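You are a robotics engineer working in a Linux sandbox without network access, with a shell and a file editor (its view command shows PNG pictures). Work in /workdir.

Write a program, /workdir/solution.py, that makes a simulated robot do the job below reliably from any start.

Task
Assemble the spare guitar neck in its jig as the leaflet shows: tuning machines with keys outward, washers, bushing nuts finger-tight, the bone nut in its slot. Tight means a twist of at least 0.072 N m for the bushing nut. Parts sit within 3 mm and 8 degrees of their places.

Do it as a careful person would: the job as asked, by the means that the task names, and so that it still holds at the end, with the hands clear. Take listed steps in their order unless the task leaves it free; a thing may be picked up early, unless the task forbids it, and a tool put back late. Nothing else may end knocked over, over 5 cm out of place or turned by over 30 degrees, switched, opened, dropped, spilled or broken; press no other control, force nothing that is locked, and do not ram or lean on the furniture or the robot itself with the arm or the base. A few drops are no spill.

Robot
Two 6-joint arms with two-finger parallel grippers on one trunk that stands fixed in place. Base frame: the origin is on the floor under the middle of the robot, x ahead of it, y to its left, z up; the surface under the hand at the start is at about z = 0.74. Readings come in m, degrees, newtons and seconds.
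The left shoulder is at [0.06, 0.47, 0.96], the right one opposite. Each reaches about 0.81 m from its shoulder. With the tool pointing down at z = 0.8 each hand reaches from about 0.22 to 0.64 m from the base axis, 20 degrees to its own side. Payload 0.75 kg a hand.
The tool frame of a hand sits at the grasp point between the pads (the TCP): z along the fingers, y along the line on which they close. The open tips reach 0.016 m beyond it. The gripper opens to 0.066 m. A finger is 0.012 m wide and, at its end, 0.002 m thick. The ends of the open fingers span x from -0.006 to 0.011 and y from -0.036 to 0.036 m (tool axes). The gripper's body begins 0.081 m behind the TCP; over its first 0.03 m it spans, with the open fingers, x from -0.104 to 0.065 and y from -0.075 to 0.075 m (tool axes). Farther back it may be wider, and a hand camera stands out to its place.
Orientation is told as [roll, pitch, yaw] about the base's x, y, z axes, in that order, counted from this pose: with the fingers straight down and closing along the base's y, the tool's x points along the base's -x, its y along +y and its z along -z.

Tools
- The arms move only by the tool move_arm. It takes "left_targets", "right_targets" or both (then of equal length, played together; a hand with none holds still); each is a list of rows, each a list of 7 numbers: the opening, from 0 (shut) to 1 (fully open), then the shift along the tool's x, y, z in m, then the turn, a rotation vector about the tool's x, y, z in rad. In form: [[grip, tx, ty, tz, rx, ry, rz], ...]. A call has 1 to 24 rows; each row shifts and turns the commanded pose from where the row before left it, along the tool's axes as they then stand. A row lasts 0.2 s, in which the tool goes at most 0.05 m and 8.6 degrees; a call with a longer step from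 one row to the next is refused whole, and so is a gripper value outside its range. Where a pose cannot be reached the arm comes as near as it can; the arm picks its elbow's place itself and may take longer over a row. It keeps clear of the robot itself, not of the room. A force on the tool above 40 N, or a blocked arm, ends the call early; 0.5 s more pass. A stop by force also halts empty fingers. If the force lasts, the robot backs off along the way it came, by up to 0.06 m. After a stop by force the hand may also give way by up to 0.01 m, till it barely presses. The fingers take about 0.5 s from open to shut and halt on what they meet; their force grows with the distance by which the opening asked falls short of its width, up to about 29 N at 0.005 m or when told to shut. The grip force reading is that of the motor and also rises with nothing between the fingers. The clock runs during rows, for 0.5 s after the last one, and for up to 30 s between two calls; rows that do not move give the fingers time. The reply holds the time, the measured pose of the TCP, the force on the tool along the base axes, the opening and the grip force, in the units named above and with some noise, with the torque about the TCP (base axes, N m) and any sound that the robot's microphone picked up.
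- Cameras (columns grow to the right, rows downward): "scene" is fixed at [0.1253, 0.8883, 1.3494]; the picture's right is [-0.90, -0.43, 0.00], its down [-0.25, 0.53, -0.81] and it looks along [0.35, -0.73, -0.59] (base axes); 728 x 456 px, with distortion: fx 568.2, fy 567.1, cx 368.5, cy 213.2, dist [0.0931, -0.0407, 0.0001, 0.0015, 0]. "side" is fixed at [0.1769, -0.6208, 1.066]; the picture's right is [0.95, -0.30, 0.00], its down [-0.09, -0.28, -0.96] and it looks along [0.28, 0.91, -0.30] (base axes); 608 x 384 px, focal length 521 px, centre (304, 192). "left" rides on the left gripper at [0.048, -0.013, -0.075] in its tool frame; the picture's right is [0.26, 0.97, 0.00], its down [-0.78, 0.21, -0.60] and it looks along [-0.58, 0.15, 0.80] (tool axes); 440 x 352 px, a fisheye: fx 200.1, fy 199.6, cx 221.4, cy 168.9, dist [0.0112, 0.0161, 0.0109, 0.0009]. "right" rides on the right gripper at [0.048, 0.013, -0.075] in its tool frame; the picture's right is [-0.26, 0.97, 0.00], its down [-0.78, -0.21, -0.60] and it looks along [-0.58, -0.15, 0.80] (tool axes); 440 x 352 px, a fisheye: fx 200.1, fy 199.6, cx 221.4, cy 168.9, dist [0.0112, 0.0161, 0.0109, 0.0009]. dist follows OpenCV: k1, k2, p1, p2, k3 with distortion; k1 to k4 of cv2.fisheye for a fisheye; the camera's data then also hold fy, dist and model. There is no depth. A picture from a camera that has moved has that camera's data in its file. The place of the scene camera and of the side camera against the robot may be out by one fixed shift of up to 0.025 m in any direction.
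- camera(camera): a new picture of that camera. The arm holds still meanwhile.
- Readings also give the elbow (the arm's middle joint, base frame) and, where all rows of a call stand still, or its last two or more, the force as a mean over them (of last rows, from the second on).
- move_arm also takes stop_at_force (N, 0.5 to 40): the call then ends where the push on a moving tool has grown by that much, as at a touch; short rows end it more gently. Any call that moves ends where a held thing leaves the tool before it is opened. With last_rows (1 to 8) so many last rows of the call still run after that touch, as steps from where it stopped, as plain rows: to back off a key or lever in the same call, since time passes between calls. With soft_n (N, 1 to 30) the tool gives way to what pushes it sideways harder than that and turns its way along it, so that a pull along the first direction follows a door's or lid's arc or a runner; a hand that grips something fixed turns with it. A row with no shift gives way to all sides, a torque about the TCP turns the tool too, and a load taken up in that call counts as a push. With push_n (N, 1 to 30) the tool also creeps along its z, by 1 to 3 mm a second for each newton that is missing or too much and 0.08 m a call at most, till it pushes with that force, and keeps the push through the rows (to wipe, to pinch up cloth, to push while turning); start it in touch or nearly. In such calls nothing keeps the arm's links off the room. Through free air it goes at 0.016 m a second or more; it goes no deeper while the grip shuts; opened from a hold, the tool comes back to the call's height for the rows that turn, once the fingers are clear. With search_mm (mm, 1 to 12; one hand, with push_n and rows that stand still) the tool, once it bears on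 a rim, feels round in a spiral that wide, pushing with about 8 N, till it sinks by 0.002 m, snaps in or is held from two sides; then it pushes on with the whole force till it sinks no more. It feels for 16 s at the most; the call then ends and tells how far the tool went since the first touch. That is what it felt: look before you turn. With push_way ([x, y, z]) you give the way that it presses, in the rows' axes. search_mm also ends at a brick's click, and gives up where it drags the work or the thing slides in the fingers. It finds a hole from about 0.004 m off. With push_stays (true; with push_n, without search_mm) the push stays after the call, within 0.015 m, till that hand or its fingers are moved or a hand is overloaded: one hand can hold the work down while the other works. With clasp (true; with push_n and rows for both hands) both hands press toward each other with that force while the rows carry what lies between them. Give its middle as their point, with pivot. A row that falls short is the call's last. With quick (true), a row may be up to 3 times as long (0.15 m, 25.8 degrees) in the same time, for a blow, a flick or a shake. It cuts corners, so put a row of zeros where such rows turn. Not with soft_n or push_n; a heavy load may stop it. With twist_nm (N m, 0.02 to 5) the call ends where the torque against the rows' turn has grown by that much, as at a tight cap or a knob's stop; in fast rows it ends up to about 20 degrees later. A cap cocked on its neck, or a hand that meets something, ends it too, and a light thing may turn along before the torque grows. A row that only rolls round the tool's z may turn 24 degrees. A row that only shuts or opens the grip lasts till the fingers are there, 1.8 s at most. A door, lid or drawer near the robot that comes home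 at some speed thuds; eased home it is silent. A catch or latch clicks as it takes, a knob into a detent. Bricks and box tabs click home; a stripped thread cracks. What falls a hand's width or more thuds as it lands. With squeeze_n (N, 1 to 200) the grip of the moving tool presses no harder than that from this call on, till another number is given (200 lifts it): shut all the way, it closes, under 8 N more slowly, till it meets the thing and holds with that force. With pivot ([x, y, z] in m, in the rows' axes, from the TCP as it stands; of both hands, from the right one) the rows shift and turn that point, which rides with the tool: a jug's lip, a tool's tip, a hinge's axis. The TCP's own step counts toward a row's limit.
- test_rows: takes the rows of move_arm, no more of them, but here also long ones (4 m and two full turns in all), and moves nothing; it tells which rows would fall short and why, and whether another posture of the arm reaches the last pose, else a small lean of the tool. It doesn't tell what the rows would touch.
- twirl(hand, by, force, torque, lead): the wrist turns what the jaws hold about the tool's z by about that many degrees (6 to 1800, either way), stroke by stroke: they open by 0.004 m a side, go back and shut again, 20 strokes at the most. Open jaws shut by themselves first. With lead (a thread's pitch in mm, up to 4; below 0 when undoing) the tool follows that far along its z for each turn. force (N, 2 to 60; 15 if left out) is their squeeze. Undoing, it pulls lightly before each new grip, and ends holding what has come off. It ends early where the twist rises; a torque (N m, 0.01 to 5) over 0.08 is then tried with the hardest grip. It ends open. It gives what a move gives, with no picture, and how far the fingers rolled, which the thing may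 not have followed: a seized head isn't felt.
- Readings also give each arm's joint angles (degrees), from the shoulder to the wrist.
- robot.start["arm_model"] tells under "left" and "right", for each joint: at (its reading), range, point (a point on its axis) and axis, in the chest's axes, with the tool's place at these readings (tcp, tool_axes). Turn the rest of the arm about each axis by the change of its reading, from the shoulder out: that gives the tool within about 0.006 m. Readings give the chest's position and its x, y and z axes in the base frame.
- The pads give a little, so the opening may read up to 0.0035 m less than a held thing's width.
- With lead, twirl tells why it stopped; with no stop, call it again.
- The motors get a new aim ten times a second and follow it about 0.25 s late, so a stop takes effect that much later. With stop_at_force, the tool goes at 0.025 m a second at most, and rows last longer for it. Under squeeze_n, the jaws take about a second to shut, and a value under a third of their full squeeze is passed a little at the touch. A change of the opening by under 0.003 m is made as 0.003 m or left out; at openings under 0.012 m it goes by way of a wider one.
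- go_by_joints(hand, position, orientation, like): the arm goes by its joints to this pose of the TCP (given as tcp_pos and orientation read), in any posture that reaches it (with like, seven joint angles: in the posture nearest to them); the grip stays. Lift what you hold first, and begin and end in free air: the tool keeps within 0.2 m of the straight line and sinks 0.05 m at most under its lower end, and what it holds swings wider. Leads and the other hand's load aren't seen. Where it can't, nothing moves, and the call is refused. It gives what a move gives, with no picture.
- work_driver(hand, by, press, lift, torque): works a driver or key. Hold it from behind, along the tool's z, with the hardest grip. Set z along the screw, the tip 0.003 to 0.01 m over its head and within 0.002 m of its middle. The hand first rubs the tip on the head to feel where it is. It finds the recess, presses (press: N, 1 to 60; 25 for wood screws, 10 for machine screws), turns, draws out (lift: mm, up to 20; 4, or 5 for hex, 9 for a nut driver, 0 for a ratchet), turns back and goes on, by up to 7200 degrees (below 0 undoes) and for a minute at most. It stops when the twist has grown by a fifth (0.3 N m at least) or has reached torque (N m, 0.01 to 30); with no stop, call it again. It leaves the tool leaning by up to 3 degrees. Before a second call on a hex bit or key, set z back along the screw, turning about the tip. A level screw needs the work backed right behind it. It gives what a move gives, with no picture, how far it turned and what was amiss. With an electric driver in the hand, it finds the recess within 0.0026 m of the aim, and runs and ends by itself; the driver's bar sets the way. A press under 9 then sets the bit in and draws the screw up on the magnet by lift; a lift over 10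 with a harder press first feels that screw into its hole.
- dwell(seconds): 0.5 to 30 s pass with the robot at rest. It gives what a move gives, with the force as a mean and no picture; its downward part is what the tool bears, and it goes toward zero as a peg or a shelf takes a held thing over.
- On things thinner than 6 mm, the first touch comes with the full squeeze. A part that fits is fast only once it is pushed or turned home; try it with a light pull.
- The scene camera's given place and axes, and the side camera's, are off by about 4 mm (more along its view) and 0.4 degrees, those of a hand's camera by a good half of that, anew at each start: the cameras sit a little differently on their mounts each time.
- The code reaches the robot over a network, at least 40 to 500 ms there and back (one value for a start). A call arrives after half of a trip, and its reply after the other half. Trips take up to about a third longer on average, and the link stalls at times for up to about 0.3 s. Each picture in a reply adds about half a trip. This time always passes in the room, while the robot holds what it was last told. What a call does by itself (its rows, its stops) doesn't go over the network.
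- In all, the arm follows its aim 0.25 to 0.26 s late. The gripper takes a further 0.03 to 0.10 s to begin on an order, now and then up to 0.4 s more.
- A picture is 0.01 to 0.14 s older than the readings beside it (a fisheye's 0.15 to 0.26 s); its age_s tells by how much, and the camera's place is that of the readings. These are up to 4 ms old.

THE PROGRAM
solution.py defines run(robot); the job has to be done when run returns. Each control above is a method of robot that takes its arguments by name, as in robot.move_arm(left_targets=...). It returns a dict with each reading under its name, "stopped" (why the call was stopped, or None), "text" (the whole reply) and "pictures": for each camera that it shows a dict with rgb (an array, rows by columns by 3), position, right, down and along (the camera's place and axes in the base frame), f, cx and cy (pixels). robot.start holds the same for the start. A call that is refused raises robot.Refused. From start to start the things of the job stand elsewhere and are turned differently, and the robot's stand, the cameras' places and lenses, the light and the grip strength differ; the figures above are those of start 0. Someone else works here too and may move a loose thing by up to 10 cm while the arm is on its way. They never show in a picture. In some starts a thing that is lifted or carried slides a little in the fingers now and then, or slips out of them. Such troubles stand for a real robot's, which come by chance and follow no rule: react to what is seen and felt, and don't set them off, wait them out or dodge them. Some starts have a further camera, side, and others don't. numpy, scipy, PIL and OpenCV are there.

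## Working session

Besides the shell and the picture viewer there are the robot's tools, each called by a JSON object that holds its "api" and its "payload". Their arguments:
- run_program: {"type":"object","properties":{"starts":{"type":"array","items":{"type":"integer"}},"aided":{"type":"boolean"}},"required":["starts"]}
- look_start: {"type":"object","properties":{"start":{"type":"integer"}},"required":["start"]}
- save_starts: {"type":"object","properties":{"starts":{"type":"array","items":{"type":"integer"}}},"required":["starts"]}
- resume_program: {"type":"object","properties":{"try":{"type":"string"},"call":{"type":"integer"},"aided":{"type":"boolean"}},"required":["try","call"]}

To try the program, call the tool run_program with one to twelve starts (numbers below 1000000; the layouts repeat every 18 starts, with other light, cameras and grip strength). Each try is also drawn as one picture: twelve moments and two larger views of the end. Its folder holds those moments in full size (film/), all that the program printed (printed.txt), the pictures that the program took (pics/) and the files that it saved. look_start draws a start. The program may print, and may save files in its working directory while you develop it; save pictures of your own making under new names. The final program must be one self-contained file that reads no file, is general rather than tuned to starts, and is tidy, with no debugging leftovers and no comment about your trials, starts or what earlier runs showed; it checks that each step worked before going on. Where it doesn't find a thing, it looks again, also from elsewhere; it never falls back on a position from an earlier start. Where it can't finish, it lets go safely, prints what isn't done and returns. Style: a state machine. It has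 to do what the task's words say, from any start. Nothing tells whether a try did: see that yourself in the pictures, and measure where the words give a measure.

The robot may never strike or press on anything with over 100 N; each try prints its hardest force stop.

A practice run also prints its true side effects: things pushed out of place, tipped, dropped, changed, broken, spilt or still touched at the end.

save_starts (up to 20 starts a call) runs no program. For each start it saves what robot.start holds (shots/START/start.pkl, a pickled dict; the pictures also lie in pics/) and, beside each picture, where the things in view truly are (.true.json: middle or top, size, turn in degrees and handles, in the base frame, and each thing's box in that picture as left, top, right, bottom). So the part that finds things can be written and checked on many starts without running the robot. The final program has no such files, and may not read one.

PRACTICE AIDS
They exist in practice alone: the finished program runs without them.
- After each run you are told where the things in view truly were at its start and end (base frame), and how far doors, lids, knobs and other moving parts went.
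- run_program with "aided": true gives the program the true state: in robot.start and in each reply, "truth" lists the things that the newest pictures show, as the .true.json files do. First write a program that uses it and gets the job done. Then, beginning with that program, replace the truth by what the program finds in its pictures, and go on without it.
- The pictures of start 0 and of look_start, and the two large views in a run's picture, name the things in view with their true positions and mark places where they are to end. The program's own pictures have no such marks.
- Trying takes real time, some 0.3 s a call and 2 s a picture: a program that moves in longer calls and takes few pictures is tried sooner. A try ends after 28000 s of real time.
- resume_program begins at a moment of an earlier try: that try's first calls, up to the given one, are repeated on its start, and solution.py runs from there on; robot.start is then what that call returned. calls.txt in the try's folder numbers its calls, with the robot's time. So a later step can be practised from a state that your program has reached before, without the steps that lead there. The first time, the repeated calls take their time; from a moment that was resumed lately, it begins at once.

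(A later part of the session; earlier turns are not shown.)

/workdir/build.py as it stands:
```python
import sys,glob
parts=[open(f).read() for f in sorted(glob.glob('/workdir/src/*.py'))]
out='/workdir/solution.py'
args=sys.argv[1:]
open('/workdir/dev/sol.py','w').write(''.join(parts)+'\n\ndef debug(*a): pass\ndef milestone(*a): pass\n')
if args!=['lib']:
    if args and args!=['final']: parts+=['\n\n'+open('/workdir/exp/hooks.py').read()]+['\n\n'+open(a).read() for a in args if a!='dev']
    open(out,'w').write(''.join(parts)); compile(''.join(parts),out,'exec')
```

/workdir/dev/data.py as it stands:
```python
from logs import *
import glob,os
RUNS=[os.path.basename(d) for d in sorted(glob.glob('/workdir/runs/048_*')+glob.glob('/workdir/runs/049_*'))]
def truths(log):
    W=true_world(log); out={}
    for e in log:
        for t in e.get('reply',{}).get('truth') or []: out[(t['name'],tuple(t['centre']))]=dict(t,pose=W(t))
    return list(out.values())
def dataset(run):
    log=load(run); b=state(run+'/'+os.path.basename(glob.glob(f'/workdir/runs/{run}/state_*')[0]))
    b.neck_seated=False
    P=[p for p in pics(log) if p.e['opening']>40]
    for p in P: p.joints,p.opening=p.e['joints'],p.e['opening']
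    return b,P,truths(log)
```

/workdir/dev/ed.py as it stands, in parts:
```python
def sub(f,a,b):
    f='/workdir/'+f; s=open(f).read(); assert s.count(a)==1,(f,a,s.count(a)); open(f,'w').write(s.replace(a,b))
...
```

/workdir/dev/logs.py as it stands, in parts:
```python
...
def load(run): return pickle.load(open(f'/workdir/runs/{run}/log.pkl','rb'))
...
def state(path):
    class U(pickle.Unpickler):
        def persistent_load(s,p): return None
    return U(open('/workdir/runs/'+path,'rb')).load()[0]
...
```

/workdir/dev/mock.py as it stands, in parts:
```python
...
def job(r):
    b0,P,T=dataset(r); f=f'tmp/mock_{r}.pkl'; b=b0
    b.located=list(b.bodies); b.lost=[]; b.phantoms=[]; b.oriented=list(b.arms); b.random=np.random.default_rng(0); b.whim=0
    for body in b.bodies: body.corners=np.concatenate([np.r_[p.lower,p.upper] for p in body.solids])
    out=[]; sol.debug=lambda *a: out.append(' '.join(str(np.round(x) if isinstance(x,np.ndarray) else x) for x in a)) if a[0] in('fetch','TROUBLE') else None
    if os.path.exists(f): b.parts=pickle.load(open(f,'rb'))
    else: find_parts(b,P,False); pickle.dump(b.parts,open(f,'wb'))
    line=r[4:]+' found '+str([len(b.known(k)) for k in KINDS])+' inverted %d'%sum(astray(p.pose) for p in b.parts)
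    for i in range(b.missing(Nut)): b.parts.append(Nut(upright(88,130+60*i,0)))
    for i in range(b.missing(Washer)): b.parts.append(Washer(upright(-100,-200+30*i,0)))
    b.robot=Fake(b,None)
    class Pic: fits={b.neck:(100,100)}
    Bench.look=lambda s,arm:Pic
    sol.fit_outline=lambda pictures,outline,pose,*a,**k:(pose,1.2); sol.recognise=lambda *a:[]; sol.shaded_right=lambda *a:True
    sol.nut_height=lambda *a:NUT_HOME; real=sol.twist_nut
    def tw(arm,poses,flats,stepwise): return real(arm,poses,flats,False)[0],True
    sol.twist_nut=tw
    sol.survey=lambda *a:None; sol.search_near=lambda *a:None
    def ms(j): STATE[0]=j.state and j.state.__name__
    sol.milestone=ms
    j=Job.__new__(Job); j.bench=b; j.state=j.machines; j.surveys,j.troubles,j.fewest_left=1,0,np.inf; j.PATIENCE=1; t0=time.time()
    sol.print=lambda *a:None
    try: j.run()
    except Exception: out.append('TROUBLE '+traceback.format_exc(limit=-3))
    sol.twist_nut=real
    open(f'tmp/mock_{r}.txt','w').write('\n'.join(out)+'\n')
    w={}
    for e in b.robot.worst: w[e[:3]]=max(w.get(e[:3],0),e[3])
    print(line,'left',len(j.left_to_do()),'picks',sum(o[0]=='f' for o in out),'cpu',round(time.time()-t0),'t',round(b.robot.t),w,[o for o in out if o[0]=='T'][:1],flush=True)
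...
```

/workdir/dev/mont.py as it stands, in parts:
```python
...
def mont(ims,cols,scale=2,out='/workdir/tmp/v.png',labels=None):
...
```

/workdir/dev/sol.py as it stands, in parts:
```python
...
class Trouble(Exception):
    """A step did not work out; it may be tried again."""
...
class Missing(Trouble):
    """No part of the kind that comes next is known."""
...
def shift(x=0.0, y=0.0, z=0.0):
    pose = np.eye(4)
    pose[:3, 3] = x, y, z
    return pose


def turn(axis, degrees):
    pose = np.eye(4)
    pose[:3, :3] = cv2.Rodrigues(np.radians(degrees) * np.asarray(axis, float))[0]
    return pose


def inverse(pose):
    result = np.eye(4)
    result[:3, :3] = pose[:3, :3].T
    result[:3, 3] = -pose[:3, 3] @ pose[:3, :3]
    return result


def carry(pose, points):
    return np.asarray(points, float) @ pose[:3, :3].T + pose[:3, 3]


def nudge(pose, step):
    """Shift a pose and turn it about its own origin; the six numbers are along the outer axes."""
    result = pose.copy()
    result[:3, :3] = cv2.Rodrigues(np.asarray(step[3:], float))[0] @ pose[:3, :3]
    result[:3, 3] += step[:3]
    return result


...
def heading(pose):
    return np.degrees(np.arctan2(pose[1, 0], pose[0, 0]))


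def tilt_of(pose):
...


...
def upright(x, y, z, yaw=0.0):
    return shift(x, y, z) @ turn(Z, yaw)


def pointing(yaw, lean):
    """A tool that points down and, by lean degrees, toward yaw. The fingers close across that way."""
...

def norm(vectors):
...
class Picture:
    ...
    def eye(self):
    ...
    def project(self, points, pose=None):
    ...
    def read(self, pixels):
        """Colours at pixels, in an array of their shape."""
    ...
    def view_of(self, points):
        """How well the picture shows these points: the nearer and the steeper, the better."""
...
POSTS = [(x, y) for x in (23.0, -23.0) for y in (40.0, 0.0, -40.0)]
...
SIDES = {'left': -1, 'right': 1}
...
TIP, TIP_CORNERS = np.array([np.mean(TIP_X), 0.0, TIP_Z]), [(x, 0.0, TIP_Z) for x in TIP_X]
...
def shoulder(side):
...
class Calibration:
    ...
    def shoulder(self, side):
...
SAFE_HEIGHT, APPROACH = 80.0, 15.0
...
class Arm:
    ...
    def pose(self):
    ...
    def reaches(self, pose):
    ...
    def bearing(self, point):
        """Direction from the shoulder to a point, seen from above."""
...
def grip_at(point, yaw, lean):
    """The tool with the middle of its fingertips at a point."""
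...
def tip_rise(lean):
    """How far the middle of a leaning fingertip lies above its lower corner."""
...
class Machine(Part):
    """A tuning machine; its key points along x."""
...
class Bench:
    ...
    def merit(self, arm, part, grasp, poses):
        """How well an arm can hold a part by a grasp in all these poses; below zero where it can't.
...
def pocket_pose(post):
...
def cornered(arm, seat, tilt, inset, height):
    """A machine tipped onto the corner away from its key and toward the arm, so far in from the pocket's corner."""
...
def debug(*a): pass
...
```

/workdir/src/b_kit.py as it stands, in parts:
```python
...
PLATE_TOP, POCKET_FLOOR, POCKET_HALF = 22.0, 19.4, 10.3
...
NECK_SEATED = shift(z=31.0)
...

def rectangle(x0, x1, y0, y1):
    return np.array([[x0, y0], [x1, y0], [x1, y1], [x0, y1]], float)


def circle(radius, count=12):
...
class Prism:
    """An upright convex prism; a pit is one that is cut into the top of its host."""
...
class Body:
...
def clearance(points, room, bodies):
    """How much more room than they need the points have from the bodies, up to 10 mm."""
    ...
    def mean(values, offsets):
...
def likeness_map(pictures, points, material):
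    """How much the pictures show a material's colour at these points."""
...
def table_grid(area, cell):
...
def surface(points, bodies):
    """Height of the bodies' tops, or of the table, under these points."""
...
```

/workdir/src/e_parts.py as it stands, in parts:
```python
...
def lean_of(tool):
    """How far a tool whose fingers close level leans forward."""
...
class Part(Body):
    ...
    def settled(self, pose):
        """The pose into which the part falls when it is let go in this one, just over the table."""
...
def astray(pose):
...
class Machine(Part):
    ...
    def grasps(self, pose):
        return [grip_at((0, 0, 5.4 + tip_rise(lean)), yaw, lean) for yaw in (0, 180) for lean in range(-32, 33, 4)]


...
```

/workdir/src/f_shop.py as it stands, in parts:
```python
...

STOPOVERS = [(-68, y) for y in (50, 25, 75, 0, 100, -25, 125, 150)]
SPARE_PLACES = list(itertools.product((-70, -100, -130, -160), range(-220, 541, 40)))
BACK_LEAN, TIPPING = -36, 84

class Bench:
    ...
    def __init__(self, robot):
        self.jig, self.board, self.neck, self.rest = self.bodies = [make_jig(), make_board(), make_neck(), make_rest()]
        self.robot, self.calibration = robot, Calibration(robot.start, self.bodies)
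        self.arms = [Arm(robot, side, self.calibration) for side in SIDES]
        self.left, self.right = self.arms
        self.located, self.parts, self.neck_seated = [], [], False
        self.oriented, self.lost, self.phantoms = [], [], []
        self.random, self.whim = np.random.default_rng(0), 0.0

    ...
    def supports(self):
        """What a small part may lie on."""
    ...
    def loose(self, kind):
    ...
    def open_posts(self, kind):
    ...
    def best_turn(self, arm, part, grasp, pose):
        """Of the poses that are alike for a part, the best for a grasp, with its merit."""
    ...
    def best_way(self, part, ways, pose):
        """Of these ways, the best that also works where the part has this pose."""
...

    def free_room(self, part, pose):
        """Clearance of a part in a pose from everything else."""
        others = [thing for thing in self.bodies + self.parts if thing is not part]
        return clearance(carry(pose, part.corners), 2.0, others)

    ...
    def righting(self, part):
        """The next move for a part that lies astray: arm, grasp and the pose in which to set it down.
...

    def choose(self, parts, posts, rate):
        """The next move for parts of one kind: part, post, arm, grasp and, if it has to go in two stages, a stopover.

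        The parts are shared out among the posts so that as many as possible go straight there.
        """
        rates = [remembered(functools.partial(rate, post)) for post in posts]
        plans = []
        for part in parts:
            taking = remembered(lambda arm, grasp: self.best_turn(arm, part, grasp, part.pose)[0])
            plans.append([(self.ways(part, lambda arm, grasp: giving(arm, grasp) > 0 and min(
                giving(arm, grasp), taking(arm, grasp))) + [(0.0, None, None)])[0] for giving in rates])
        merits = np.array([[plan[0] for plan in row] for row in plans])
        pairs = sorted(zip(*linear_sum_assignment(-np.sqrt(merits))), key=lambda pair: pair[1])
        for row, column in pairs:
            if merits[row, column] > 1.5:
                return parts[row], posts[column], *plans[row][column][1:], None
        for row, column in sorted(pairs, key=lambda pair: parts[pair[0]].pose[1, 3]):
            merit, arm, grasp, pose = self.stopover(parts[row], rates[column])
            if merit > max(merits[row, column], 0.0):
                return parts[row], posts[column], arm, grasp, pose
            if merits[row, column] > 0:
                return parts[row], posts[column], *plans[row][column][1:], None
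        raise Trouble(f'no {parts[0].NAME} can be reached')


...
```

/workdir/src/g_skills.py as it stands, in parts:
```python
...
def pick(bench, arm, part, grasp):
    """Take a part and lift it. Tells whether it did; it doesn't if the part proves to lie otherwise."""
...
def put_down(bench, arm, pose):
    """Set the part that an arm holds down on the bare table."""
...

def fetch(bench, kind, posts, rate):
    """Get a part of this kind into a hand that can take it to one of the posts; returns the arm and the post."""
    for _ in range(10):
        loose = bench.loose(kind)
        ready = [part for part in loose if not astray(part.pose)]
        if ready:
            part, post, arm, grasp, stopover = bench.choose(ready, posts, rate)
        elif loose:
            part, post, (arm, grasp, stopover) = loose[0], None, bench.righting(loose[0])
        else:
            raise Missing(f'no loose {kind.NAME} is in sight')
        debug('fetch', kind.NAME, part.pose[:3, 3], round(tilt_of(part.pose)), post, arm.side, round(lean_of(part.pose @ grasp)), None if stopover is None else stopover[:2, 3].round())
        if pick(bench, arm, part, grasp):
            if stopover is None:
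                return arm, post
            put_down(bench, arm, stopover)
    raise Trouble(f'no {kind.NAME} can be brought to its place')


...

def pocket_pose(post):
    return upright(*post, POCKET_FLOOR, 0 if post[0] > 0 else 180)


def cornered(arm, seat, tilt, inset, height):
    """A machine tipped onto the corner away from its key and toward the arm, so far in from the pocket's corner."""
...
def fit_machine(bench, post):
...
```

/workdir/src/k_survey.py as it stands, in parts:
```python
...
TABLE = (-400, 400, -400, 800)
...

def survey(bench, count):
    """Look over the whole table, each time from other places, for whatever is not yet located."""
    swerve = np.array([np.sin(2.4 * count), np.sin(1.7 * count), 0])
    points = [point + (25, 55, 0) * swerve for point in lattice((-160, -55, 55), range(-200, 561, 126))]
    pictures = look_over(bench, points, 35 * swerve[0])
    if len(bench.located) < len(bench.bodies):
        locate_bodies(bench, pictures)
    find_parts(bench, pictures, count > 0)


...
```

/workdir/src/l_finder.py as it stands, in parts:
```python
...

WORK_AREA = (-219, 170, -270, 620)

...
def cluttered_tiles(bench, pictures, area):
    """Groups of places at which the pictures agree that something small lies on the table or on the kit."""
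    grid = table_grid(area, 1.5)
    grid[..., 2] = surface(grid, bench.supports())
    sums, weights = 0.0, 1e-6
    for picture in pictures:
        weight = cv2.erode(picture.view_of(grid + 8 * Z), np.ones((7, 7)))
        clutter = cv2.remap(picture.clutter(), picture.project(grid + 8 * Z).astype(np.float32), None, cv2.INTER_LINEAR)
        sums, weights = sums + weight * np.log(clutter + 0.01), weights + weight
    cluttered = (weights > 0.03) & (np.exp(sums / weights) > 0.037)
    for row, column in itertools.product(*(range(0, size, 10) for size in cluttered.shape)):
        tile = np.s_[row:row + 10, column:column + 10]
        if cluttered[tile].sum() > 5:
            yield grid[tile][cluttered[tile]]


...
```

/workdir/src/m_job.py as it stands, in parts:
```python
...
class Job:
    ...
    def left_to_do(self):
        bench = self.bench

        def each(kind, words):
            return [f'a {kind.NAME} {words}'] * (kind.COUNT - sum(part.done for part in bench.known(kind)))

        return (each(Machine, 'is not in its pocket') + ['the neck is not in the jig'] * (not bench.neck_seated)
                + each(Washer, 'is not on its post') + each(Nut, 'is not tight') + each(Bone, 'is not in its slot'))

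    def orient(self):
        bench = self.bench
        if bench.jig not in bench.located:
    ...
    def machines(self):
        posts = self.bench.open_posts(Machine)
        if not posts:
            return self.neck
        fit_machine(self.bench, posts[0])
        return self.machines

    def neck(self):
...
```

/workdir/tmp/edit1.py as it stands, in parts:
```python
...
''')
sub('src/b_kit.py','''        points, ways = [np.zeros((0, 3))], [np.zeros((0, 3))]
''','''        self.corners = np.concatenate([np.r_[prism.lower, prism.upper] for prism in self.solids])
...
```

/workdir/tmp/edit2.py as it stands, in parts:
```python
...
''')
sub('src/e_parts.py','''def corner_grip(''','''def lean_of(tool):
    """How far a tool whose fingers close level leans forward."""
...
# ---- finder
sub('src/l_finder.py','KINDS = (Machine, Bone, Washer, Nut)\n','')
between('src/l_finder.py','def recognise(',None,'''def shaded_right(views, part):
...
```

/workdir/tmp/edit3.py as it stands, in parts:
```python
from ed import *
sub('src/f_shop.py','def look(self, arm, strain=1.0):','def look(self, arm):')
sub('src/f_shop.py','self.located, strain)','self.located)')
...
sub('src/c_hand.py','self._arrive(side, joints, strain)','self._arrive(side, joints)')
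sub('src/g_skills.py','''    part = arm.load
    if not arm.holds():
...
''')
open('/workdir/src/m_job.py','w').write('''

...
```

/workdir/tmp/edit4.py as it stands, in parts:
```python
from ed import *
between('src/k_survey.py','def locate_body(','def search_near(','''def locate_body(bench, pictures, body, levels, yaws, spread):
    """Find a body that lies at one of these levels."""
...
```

```bash
cd /workdir; cat > tmp/t.py <<'EOF'
from data import *
for r in RUNS:
    b=state(r+'/'+os.path.basename(glob.glob(f'/workdir/runs/{r}/state_*')[0])); b.parts=[]; b.whim=0; b.random=np.random.default_rng(0)
    m=Machine(np.eye(4)); s=''; b.parts=[Machine(pocket_pose(p)) for p in POSTS[:3]]
    for post in POSTS[3:]:
        seat=pocket_pose(post)
        for arm in b.arms:
          for yaw in (0,180):
            ok=[l for l in range(-44,50,2) if b.merit(arm,m,grip_at((0,0,5.4+tip_rise(l)),yaw,l),[seat,cornered(arm,seat,7,2.5,2)])>0]
            if ok: s+=' %s%d%s'%(arm.side[0],yaw,(ok[0],ok[-1]))
        s+=' |'; b.parts.append(Machine(seat))
    print(r[4:],s)
for r in ['049_start193','049_start174','049_start56','049_start154','049_start76','049_start116']:
    P=pickle.load(open(f'tmp/mock_{r}.pkl','rb'))
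    print(r,[(*p.pose[:2,3].round().astype(int).tolist(),round(heading(p.pose))) for p in P if isinstance(p,Machine)],[(*p.pose[:2,3].round().astype(int).tolist(),round(tilt_of(p.pose))) for p in P if isinstance(p,Nut)])
EOF
dev/py tmp/t.py; for r in 049_start116 049_start154 049_start76; do grep nut tmp/mock_$r.txt | cut -c14-100 | uniq; done
```

```text
start11  l0(-44, -14) l180(16, 48) r0(-44, -22) r180(24, 48) | l0(-44, -34) l180(36, 48) r0(-44, -8) r180(10, 48) | r0(-44, 2) r180(0, 48) |
start23  r0(-44, 12) r180(-16, 48) | r0(-44, 12) r180(-16, 48) | r0(-42, 16) r180(-24, 42) |
start3  l0(-44, -10) l180(12, 48) r0(-44, -22) r180(24, 48) | l0(-44, -26) l180(26, 48) r0(-44, -10) r180(12, 48) | r0(-44, 0) r180(2, 48) |
start7  l0(-44, -12) l180(14, 48) r0(-44, -28) r180(30, 48) | l0(-44, -28) l180(30, 48) r0(-44, -12) r180(14, 48) | r0(-44, -2) r180(4, 48) |
start116  r0(-44, 12) r180(-16, 48) | r0(-44, 12) r180(-16, 44) | r0(-40, 16) r180(-24, 40) |
start154  l0(-44, -14) l180(16, 48) r0(-44, -26) r180(28, 48) | l0(-44, -32) l180(34, 48) r0(-44, -12) r180(14, 48) | r0(-44, -2) r180(4, 48) |
start174  l0(-44, -12) l180(14, 48) r0(-44, -26) r180(28, 48) | l0(-44, -30) l180(32, 48) r0(-44, -10) r180(12, 48) | r0(-44, 0) r180(2, 48) |
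start193  r0(-44, 12) r180(-16, 48) | r0(-44, 12) r180(-16, 44) | r0(-40, 16) r180(-24, 40) |
start212  l0(-44, -14) l180(16, 48) r0(-44, -26) r180(26, 48) | l0(-44, -32) l180(32, 48) r0(-44, -10) r180(12, 48) | r0(-44, -2) r180(2, 48) |
start231  l0(-44, -14) l180(16, 48) r0(-44, -22) r180(24, 48) | l0(-44, -30) l180(32, 48) r0(-44, -8) r180(10, 48) | r0(-44, 2) r180(0, 48) |
start269  l0(-44, -12) l180(14, 48) r0(-44, -24) r180(26, 48) | l0(-44, -28) l180(30, 48) r0(-44, -10) r180(12, 48) | r0(-44, 0) r180(2, 48) |
start56  l0(-44, -10) l180(12, 48) r0(-44, -22) r180(24, 48) | l0(-44, -26) l180(26, 48) r0(-44, -8) r180(10, 48) | r0(-44, 2) r180(0, 48) |
start76  l0(-44, -12) l180(14, 48) r0(-44, -22) r180(24, 48) | l0(-44, -28) l180(30, 48) r0(-44, -10) r180(10, 48) | r0(-44, 0) r180(0, 48) |
start96  l0(-44, -14) l180(16, 48) r0(-44, -22) r180(24, 48) | l0(-44, -34) l180(36, 48) r0(-44, -8) r180(10, 48) | r0(-44, 2) r180(0, 48) |
049_start193 [(-55, -6, -140), (-113, 447, 174), (-57, 416, -108), (-139, 268, -170), (-160, 511, 39), (-189, 367, 4)] [(-112, 218, 0), (-102, 263, 0), (-191, 11, 0), (-142, -164, 0), (-72, 170, 180), (68, 283, 180)]
049_start174 [(-137, 469, -101), (-186, 355, 59), (-55, 150, -91), (-108, 290, 54), (-102, 526, 40), (-174, 588, -69)] [(-61, 26, 0), (-144, 234, 0), (-96, 217, 0), (-58, -21, 0), (78, 111, 180), (71, 389, 0)]
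049_start56 [(-55, 360, -105), (-55, 160, -131), (-152, 195, 148), (-160, 486, -26), (-110, 279, 6), (-151, 421, -44)] [(-64, 38, 0), (-57, -5, 0), (-64, -120, 0), (54, 81, 0), (62, 372, 0), (-153, -145, 0)]
049_start154 [(-146, 556, -162), (-67, 498, -65), (-114, 500, -154), (-78, 306, 89), (-107, 380, 25), (-55, 241, -163)] [(-67, 35, 0), (-89, -169, 0), (-126, 308, 0), (50, 72, 0), (62, 328, 0), (-33, -132, 0)]
049_start76 [(-104, 596, 153), (-158, 321, 0), (-75, 355, 106), (-75, 189, -61), (-76, 503, 43), (-160, 268, -38)] [(-164, -102, 0), (-169, 196, 0), (-70, 55, 0), (-75, 416, 0), (54, 137, 0), (-13, -137, 180)]
049_start116 [(-132, 509, -111), (-83, 560, 137), (-78, 264, 67), (-163, 297, 14), (-161, 427, -67), (-151, 237, -48)] [(-68, 70, 0), (-77, 106, 0), (72, 243, 0), (-73, 219, 0), (54, 79, 0), (69, 372, 0)]
 nut [-68.  70.  -0.] 0 (23.0, 40.0) right 0 None
 nut [-77. 106.   0.] 0 (23.0, 0.0) right 0 None
 nut [-73. 219.  -0.] 0 (23.0, -40.0) right 24 None
 nut [ 69. 372.  -0.] 0 (-23.0, 40.0) left 28 None
 nut [ 72. 243.  -0.] 0 (-23.0, 0.0) left 36 None
Trouble('no bushing nut can be reached')
 nut [-126.  308.   -0.] 0 (23.0, 40.0) left 24 None
 nut [ 62. 328.  -0.] 0 (-23.0, 40.0) left 16 None
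 nut [ -33. -132.   -0.] 0 (-23.0, 0.0) right 12 None
 nut [ -89. -169.    0.] 0 (-23.0, -40.0) right 4 None
Trouble('no bushing nut can be reached')
 nut [-70.  55.   0.] 0 (23.0, 40.0) left 24 None
 nut [-75. 416.   0.] 0 (-23.0, 40.0) left 12 None
 nut [-169.  196.   -0.] 0 (-23.0, 0.0) left 20 None
 nut [-164. -102.    8.] 0 (-23.0, -40.0) right 4 None
Trouble('no bushing nut can be reached')
```

```bash
cd /workdir; cat > tmp/edit5.py <<'EOF'
from ed import *
sub('src/e_parts.py','for yaw in (0, 180) for lean in range(-32, 33, 4)]','for yaw in (0, 180) for lean in range(-32, 41, 4)]')
sub('src/f_shop.py','''STOPOVERS = [(-68, y) for y in (50, 25, 75, 0, 100, -25, 125, 150)]
SPARE_PLACES = list(itertools.product((-70, -100, -130, -160), range(-220, 541, 40)))
''','')
sub('src/f_shop.py','''        self.oriented, self.lost, self.phantoms = [], [], []
''','''        self.table, self.oriented, self.lost, self.phantoms = None, [], [], []
''')
between('src/f_shop.py','    def free_room(','    def choose(','''    def foreseen(self):
        """The bench as it will be with the machines and the neck in the jig, but without the loose parts."""
        later, neck = copy.copy(self), copy.copy(self.neck)
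        neck.pose = NECK_SEATED
        later.bodies = [neck if body is self.neck else body for body in self.bodies]
        later.parts = [Machine(pocket_pose(post)) for post in POSTS]
        return later

    def inside_table(self, points):
        """How far these points lie from the table's edge."""
        return (self.table.levels[2:] - points @ self.table.normals[2:].T).min(-1)

    def free_room(self, part, pose):
        """Clearance of a part in a pose from everything else and from the table's edge."""
        corners, others = carry(pose, part.corners), [thing for thing in self.bodies + self.parts if thing is not part]
        return min(clearance(corners, 2.0, others), self.inside_table(corners).min() - 5)

    def spare_places(self, near):
        """Places on the bare table between the robot and the jig, the nearest to a point first."""
        places = table_grid((-294, -50, -220, 560), 12.0)[:, ::2].reshape(-1, 3)
        places = places[(surface(places, self.bodies) == 0) & (self.inside_table(places) > 15)]
        return places[np.argsort(norm(places[:, :2] - near[:2]))]

    def stopover(self, part, rate):
        """How to take a part and where to put it down, so that it can be taken on well: merit, arm, grasp, pose."""
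        first_ways, last_ways = self.takings(part), self.ways(part, rate, np.eye(4))
        between = np.mean([self.calibration.shoulder(side) for side in SIDES], 0) + 330 * X
        best = (0.0, None, None, None)
        for count, place in enumerate(self.spare_places(between) if first_ways and last_ways else []):
            for yaw in range(0, 360 // len(part.TURNS), 15):
                pose = upright(*place, yaw)
                room = self.free_room(part, pose)
                if room > best[0]:
                    onward = self.best_way(part, last_ways, pose)[0]
                    if onward > best[0]:
                        merit, arm, grasp = self.best_way(part, first_ways, pose)
                        best = max(best, (min(merit, onward, room), arm, grasp, pose), key=lambda way: way[0])
            if best[0] > 0 and best[0] > min(3.5, first_ways[0][0], last_ways[0][0]) - count / 40:
                break
        merit, arm, grasp, pose = best
        return merit, arm, grasp, self.best_turn(arm, part, grasp, pose)[1] if merit else None

    def resting_poses(self, arm, part, grasp, lean):
        """Roomy poses on the table in which an arm can set a part down with its tool at a lean, the nearest first."""
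        later = self.foreseen()
        for place in self.spare_places(part.centre):
            roomy = min(clearance(place + np.c_[circle(14), np.full(12, height)], 0, later.bodies + later.parts)
                        for height in (2, 25)) > 9 and self.inside_table(place) > 35
            for yaw in sorted(range(-180, 180, 15), key=abs) * bool(roomy):
                tool = pointing(arm.bearing(place) + yaw, lean)
                pose = tool @ inverse(grasp)
                lowest = np.r_[carry(pose, part.corners), carry(tool, TIP_CORNERS)][:, 2].min()
                pose = shift(*(place - carry(pose, part.CENTRE))[:2], -lowest) @ pose
                if (arm.reaches(shift(z=SAFE_HEIGHT) @ pose @ grasp) and self.free_room(part, pose) > 9.5
                        and self.merit(arm, part, grasp, [pose]) > 3.5 * (1 - self.whim)):
                    yield pose

    def pinches(self, part, pose, leans, sides=(0,)):
        """Ways to pinch a part that lies astray, with the tool facing where the part's axis points, or aside from that."""
        inverted = tilt_of(pose) > 160
        yaws = heading(pose) + np.array(part.TURNS) if inverted else [np.degrees(np.arctan2(pose[1, 2], pose[0, 2]))]
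        ways = []
        for yaw, lean in itertools.product(np.add.outer(yaws, sides).ravel(), leans):
            point = carry(pose, part.HANDLE) + 2.5 * pointing(yaw, lean)[:3, 2]
            point[2] = max(point[2], surface(point, self.supports()) + 0.4 + tip_rise(lean))
            grasp = inverse(pose) @ grip_at(point, yaw, lean)
            ways += [(self.merit(arm, part, grasp, [pose, shift(z=40) @ pose]), arm, grasp) for arm in self.arms]
        return sorted((way for way in ways if way[0] > 0), key=lambda way: -way[0])

    def takings(self, part):
        """All ways to take a part as it lies, the best first."""
        if astray(part.pose):
            return self.pinches(part, part.pose, range(-32, 45, 4), (0, 180))
        return self.ways(part, lambda arm, grasp: self.best_turn(arm, part, grasp, part.pose)[0])

    def rearrangement(self, part):
        """A move that leaves a part lying better: arm, grasp and the pose in which to set it down.

        One that lies astray is taken with the hand leaning back and set down with it leaning forward, which tips it
        by nearly a quarter turn. Otherwise, or where the hand can't lean back, it is taken as it lies to a roomy place.
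        """
        tippings = self.pinches(part, part.pose, [BACK_LEAN]) if astray(part.pose) else []
        for ways, angle in ((tippings, TIPPING), (self.takings(part), 0)):
            for _, arm, grasp in ways[:4]:
                for pose in self.resting_poses(arm, part, grasp, lean_of(part.pose @ grasp) + angle):
                    then = part.settled(pose)
                    if not astray(then) or all(self.pinches(part, nudge(then, [0, 0, 0, 0, 0, yaw]), [BACK_LEAN])
                                               for yaw in (-0.15, 0.15)):
                        return arm, grasp, pose
        raise Trouble(f'a {part.NAME} cannot be moved from where it lies')

    def hemmed_in(self):
        """A loose part that can be taken now, but hardly once the machines and the neck are in, if there is one."""
        later = self.foreseen()
        for part in self.loose(Nut) + self.loose(Washer):
            then = max((way[0] for way in later.takings(part)), default=0)
            if then < 3 and max((way[0] for way in self.takings(part)), default=0) > then + 0.5:
                return part
        return None

''')
sub('src/g_skills.py','bench.righting(loose[0])','bench.rearrangement(loose[0])')
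sub('src/g_skills.py','''def fetch(''','''def rearrange(bench, part):
    arm, grasp, pose = bench.rearrangement(part)
    debug('fetch', 'aside', part.NAME, part.pose[:3, 3], round(tilt_of(part.pose)), arm.side, round(lean_of(part.pose @ grasp)), pose[:2, 3].round(), round(lean_of(pose @ grasp)))
    if pick(bench, arm, part, grasp):
        put_down(bench, arm, pose)


def fetch(''')
between('src/g_skills.py','        loose = bench.loose(kind)','        debug(','''        if not bench.loose(kind):
            raise Missing(f'no loose {kind.NAME} is in sight')
        ready = [part for part in bench.loose(kind) if not astray(part.pose)]
        if not ready:
            rearrange(bench, bench.loose(kind)[0])
            continue
        part, post, arm, grasp, stopover = bench.choose(ready, posts, rate)
''')
sub('src/g_skills.py','''def pocket_pose(post):
    return upright(*post, POCKET_FLOOR, 0 if post[0] > 0 else 180)


''','')
sub('src/b_kit.py','''def rectangle(''','''def pocket_pose(post):
    return upright(*post, POCKET_FLOOR, 0 if post[0] > 0 else 180)


def rectangle(''')
sub('src/k_survey.py','''def survey(''','''def locate_table(bench, pictures):
    """Outline the part of the table that the pictures show."""
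    grid = table_grid(TABLE, 2.0)
    pale = cv2.morphologyEx(np.uint8(likeness_map(pictures, grid, 'table') > 0.6), cv2.MORPH_OPEN, np.ones((9, 9)))
    if pale.sum() < 5000:
        raise Trouble('the table is not in sight')
    bench.table = Prism(cv2.convexHull(grid[pale > 0][:, :2].astype(np.float32))[:, 0], -1, 0)
    debug('table', bench.table.outline.min(0), bench.table.outline.max(0))


def survey(''')
sub('src/k_survey.py','''    if len(bench.located) < len(bench.bodies):
''','''    if bench.table is None:
        locate_table(bench, pictures)
    if len(bench.located) < len(bench.bodies):
''')
sub('src/l_finder.py','WORK_AREA = (-219, 170, -270, 620)','WORK_AREA = (-300, 170, -270, 660)')
sub('src/l_finder.py','cluttered = (weights > 0.03) & (np.exp(sums / weights) > 0.037)','cluttered = (weights > 0.03) & (np.exp(sums / weights) > 0.037) & (bench.inside_table(grid) > 3)')
sub('src/m_job.py','''        posts = self.bench.open_posts(Machine)
        if not posts:
            return self.neck
        fit_machine(self.bench, posts[0])
        return self.machines
''','''        bench = self.bench
        part = None if bench.neck_seated else bench.hemmed_in()
        if part is not None:
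            rearrange(bench, part)
        elif bench.open_posts(Machine):
            fit_machine(bench, bench.open_posts(Machine)[0])
        else:
            return self.neck
        return self.machines
''')
sub('dev/mock.py',"    if os.path.exists(f):","    locate_table(b,P)\n    if os.path.exists(f):")
EOF
dev/py tmp/edit5.py; python3 build.py lib; cat > tmp/t.py <<'EOF'
from data import *
for r in RUNS:
    b,P,T=dataset(r); locate_table(b,P)
    ys=np.array([-200,0,200,400,550.]); xs=np.arange(-300,0,1.)
    print(r,len(b.table.outline),[xs[np.argmax(b.inside_table(np.c_[xs,0*xs+y,0*xs])>0)].item() for y in ys],b.table.outline.max(0),b.table.outline.min(0))
EOF
dev/py tmp/t.py
```

```text
048_start11 26 [-221.0, -221.0, -221.0, -221.0, -221.0] [360. 694.] [-222. -400.]
048_start23 24 [-228.0, -237.0, -245.0, -251.0, -251.0] [370. 718.] [-252. -400.]
048_start3 27 [-221.0, -221.0, -221.0, -221.0, -221.0] [364. 762.] [-222. -400.]
048_start7 28 [-235.0, -251.0, -267.0, -279.0, -273.0] [348. 742.] [-280. -400.]
049_start116 23 [-221.0, -221.0, -221.0, -221.0, -221.0] [378. 756.] [-222. -400.]
049_start154 22 [-223.0, -227.0, -230.0, -234.0, -237.0] [352. 798.] [-238. -400.]
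049_start174 23 [-221.0, -221.0, -221.0, -221.0, -221.0] [342. 730.] [-222. -400.]
049_start193 26 [-220.0, -221.0, -221.0, -221.0, -221.0] [372. 698.] [-222. -400.]
049_start212 29 [-225.0, -229.0, -230.0, -226.0, -223.0] [362. 798.] [-232. -400.]
049_start231 24 [-221.0, -221.0, -221.0, -221.0, -221.0] [360. 732.] [-222. -400.]
049_start269 24 [-221.0, -221.0, -221.0, -221.0, -221.0] [360. 686.] [-222. -400.]
049_start56 31 [-223.0, -227.0, -231.0, -227.0, -222.0] [364. 744.] [-232. -400.]
049_start76 24 [-221.0, -221.0, -221.0, -221.0, -221.0] [344. 754.] [-222. -400.]
049_start96 30 [-220.0, -221.0, -221.0, -221.0, -221.0] [364. 640.] [-222. -400.]
```

```bash
cd /workdir; cat > tmp/t.py <<'EOF'
from data import *
ims=[]
for r in ['048_start7','048_start23','049_start154']:
    b,P,T=dataset(r); g=table_grid(TABLE,2.0); L=likeness_map(P,g,'table')
    ims.append((255*L).astype(np.uint8)[:330])
    s=0;w=1e-6
    for p in P: k=p.view_of(g)[...,None]; s=s+k*p.read(p.project(g)); w=w+k
    ims.append(np.clip(s/w,0,255).astype(np.uint8)[:330,:,::-1].copy())
mont(ims,2,0.8)
EOF
dev/py tmp/t.py
```

```text
(no output)
```

View /workdir/tmp/v.png

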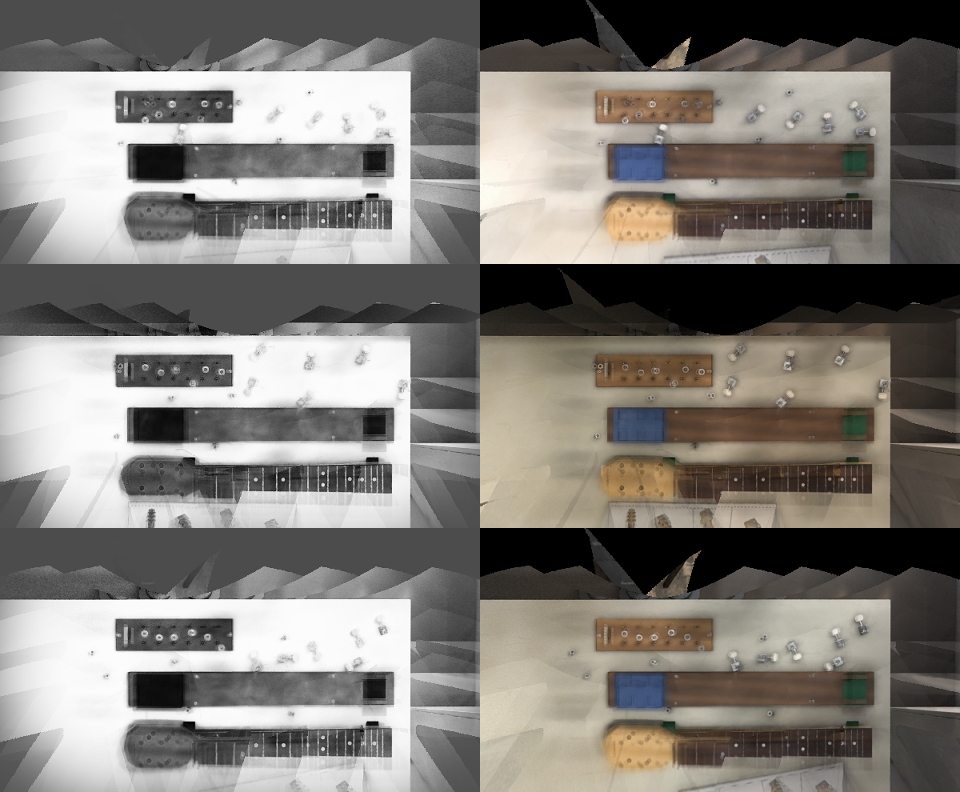

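```bash
cd /workdir; sed -i "s/'table') > 0.6), cv2.MORPH_OPEN/'table') > 0.85), cv2.MORPH_OPEN/" src/k_survey.py; python3 build.py lib; cat > tmp/t.py <<'EOF'
from data import *
for r in RUNS:
    b,P,T=dataset(r); locate_table(b,P)
    ys=np.array([-200,0,200,400,550.]); xs=np.arange(-300,0,1.)
    print(r,[xs[np.argmax(b.inside_table(np.c_[xs,0*xs+y,0*xs])>0)].item() for y in ys],b.inside_table(np.array([[-180,624.5,0],[-50,624.5,0],[170,0,0],[170,400,0]])))
EOF
dev/py tmp/t.py; time timeout 560 dev/py dev/mock.py
```

```text
048_start11 [-220.0, -221.0, -221.0, -221.0, -220.0] [-0.5  -0.5  63.32 92.02]
048_start23 [-213.0, -219.0, -219.0, -219.0, -214.0] [-0.5  -0.5  99.64 98.3 ]
048_start3 [-220.0, -221.0, -221.0, -221.0, -221.0] [-0.5  -0.5  64.39 91.45]
048_start7 [-220.0, -221.0, -221.0, -221.0, -221.0] [-0.5  -0.5  61.56 85.49]
049_start116 [-220.0, -221.0, -221.0, -220.0, -220.0] [ -0.5   -0.5  108.02  92.24]
049_start154 [-220.0, -221.0, -221.0, -221.0, -221.0] [-0.5  -0.5  60.01 80.47]
049_start174 [-220.0, -220.0, -221.0, -221.0, -220.0] [-0.5  -0.5  52.52 77.3 ]
049_start193 [-220.0, -221.0, -221.0, -221.0, -221.0] [ -0.5   -0.5  104.86  96.29]
049_start212 [-220.0, -221.0, -221.0, -221.0, -221.0] [-0.5  -0.5  62.38 91.27]
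049_start231 [-220.0, -221.0, -221.0, -221.0, -221.0] [-0.5  -0.5  69.9  92.56]
049_start269 [-220.0, -221.0, -221.0, -221.0, -221.0] [-0.5  -0.5  50.79 87.51]
049_start56 [-220.0, -221.0, -221.0, -221.0, -220.0] [-0.5  -0.5  63.63 90.58]
049_start76 [-220.0, -221.0, -221.0, -220.0, -220.0] [-0.5  -0.5  60.34 81.36]
049_start96 [-220.0, -221.0, -221.0, -221.0, -221.0] [-0.5  -0.5  63.27 91.77]
start23 found [6, 1, 6, 5] inverted 0 left 0 picks 26 cpu 33 t 1059 {('machines', 'right', 4): 5} []
start11 found [6, 1, 6, 6] inverted 2 left 0 picks 27 cpu 44 t 1164 {} []
start7 found [6, 1, 6, 5] inverted 0 left 0 picks 23 cpu 31 t 1013 {} []
start3 found [6, 1, 6, 6] inverted 0 left 0 picks 22 cpu 42 t 1006 {} []
start154 found [6, 1, 6, 6] inverted 0 left 0 picks 24 cpu 25 t 1056 {} []
start116 found [6, 1, 6, 6] inverted 0 left 0 picks 25 cpu 31 t 1044 {} []
start174 found [6, 1, 6, 6] inverted 1 left 18 picks 6 cpu 15 t 233 {} ["TROUBLE machines Trouble('no tuning machine can be reached')"]
start193 found [6, 1, 6, 6] inverted 2 left 20 picks 0 cpu 11 t 11 {} ["TROUBLE machines Trouble('no tuning machine can be reached')"]
start212 found [6, 1, 6, 5] inverted 1 left 0 picks 25 cpu 26 t 1089 {} []
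start231 found [6, 1, 6, 6] inverted 0 left 0 picks 23 cpu 26 t 1028 {} []
start56 found [6, 1, 6, 6] inverted 0 left 19 picks 4 cpu 7 t 140 {('machines', 'left', 4): 5} ["TROUBLE machines Trouble('no tuning machine can be reached')"]
start269 found [6, 1, 6, 6] inverted 0 left 0 picks 23 cpu 41 t 1013 {} []
start76 found [6, 1, 6, 6] inverted 1 left 0 picks 25 cpu 35 t 1100 {('nuts', 'left', 4): 4} []
start96 found [6, 1, 6, 6] inverted 0 left 0 picks 22 cpu 33 t 1005 {('machines', 'left', 4): 5} []
real	3m59.284s
user	7m16.234s
sys	0m6.712s
```

```bash
cd /workdir; for r in 049_start174 049_start56; do cat tmp/mock_$r.txt | cut -c1-110 | uniq; done; cat > tmp/t.py <<'EOF'
from data import *
r='049_start193'; b,P,T=dataset(r); locate_table(b,P); b.parts=pickle.load(open(f'tmp/mock_{r}.pkl','rb')); b.whim=0; b.random=np.random.default_rng(0)
m=Machine(np.eye(4)); seat=pocket_pose(POSTS[0])
rate=lambda arm,g: b.merit(arm,m,g,[seat,cornered(arm,seat,7,2.5,2)])
print([(a.side,round(lean_of(g)),round(heading(g)),round(w,1)) for w,a,g in b.ways(m,rate)])
for p in b.loose(Machine):
    print(p.pose[:2,3],round(heading(p.pose)),[(a.side[0],round(lean_of(g)),round(w,1)) for w,a,g in b.takings(p)][:12]); print('   ',b.stopover(p,rate)[0])
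EOF
dev/py tmp/t.py
```

```text
fetch aside bushing nut [-61.  26.   0.] 0 left 8 [-66.  92.] 8
fetch aside bushing nut [-58. -21.   0.] 0 right 4 [-66. -76.] 4
fetch aside bushing nut [ 78. 111.  12.] 180 left 32 [-66. 188.] 32
fetch tuning machine [-186.  355.    0.] 0 (23.0, 40.0) left -32 None
fetch tuning machine [-137.  469.    0.] 0 (23.0, 0.0) left -4 [-198.   20.]
fetch tuning machine [-198.   20.    0.] 0 (23.0, 0.0) right -28 None
TROUBLE machines Trouble('no tuning machine can be reached')
fetch aside bushing nut [-64.  38.  -0.] 0 left 4 [-66.  92.] 4
fetch aside bushing nut [-57.  -5.  -0.] 0 right 12 [-66. -76.] 12
fetch aside bushing nut [54. 81.  0.] 0 left 32 [-66. 212.] 32
fetch tuning machine [-110.  279.    0.] 0 (23.0, 40.0) left 28 None
TROUBLE machines Trouble('no tuning machine can be reached')
[('right', 0, 180, np.float64(5.4)), ('right', 4, 180, np.float64(5.4)), ('right', 8, 180, np.float64(5.4)), ('right', 12, 180, np.float64(5.3)), ('right', 0, 0, np.float64(5.3)), ('right', -4, 0, np.float64(5.2)), ('right', -8, 0, np.float64(5.2)), ('right', 16, 180, np.float64(5.2)), ('right', 4, 0, np.float64(5.2)), ('right', -12, 0, np.float64(5.1)), ('right', 20, 180, np.float64(5.1)), ('right', -16, 0, np.float64(5.1)), ('right', -20, 0, np.float64(5.0)), ('right', 24, 180, np.float64(4.9)), ('right', -24, 0, np.float64(4.8)), ('right', -4, 180, np.float64(4.8)), ('right', 28, 180, np.float64(4.8)), ('right', -28, 0, np.float64(4.7)), ('right', 32, 180, np.float64(4.6)), ('right', -32, 0, np.float64(4.6)), ('right', 36, 180, np.float64(4.5))]
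[-54.65  -6.35] -140 []
    0.0
[-113.34  446.91] 174 [('l', 0, np.float64(5.5)), ('l', -4, np.float64(5.5)), ('l', 4, np.float64(5.4)), ('l', -8, np.float64(5.4)), ('l', 8, np.float64(5.4)), ('l', -12, np.float64(5.4)), ('l', -16, np.float64(5.3)), ('l', 0, np.float64(5.2)), ('l', -4, np.float64(5.2)), ('l', 4, np.float64(5.2)), ('l', -8, np.float64(5.2)), ('l', -20, np.float64(5.2))]
    5.418538376608228
[-56.85 416.47] -108 []
    0.0
[-139.12  267.68] -170 [('l', 0, np.float64(5.4)), ('l', -4, np.float64(5.4)), ('l', 4, np.float64(5.4)), ('l', -8, np.float64(5.4)), ('l', 8, np.float64(5.3)), ('l', -12, np.float64(5.3)), ('l', 0, np.float64(5.3)), ('l', -4, np.float64(5.3)), ('l', 4, np.float64(5.3)), ('l', -8, np.float64(5.3)), ('l', 12, np.float64(5.2)), ('l', 8, np.float64(5.2))]
    5.37063123219848
[-159.68  511.13] 39 [('l', -4, np.float64(5.4)), ('l', 0, np.float64(5.4)), ('l', -8, np.float64(5.4)), ('l', 4, np.float64(5.4)), ('l', -12, np.float64(5.3)), ('l', 8, np.float64(5.3)), ('l', -4, np.float64(5.3)), ('l', 0, np.float64(5.3)), ('l', 4, np.float64(5.3)), ('l', -16, np.float64(5.2)), ('l', 8, np.float64(5.2)), ('l', -16, np.float64(5.2))]
    5.287771849519902
[-189.    367.09] 4 [('l', 0, np.float64(5.4)), ('l', -4, np.float64(5.4)), ('l', 4, np.float64(5.4)), ('l', -8, np.float64(5.4)), ('l', 8, np.float64(5.3)), ('l', -12, np.float64(5.3)), ('l', 12, np.float64(5.2)), ('l', -16, np.float64(5.2)), ('l', 8, np.float64(5.2)), ('l', -20, np.float64(5.1)), ('l', 12, np.float64(5.1)), ('l', 16, np.float64(5.0))]
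    5.257267506361652
```

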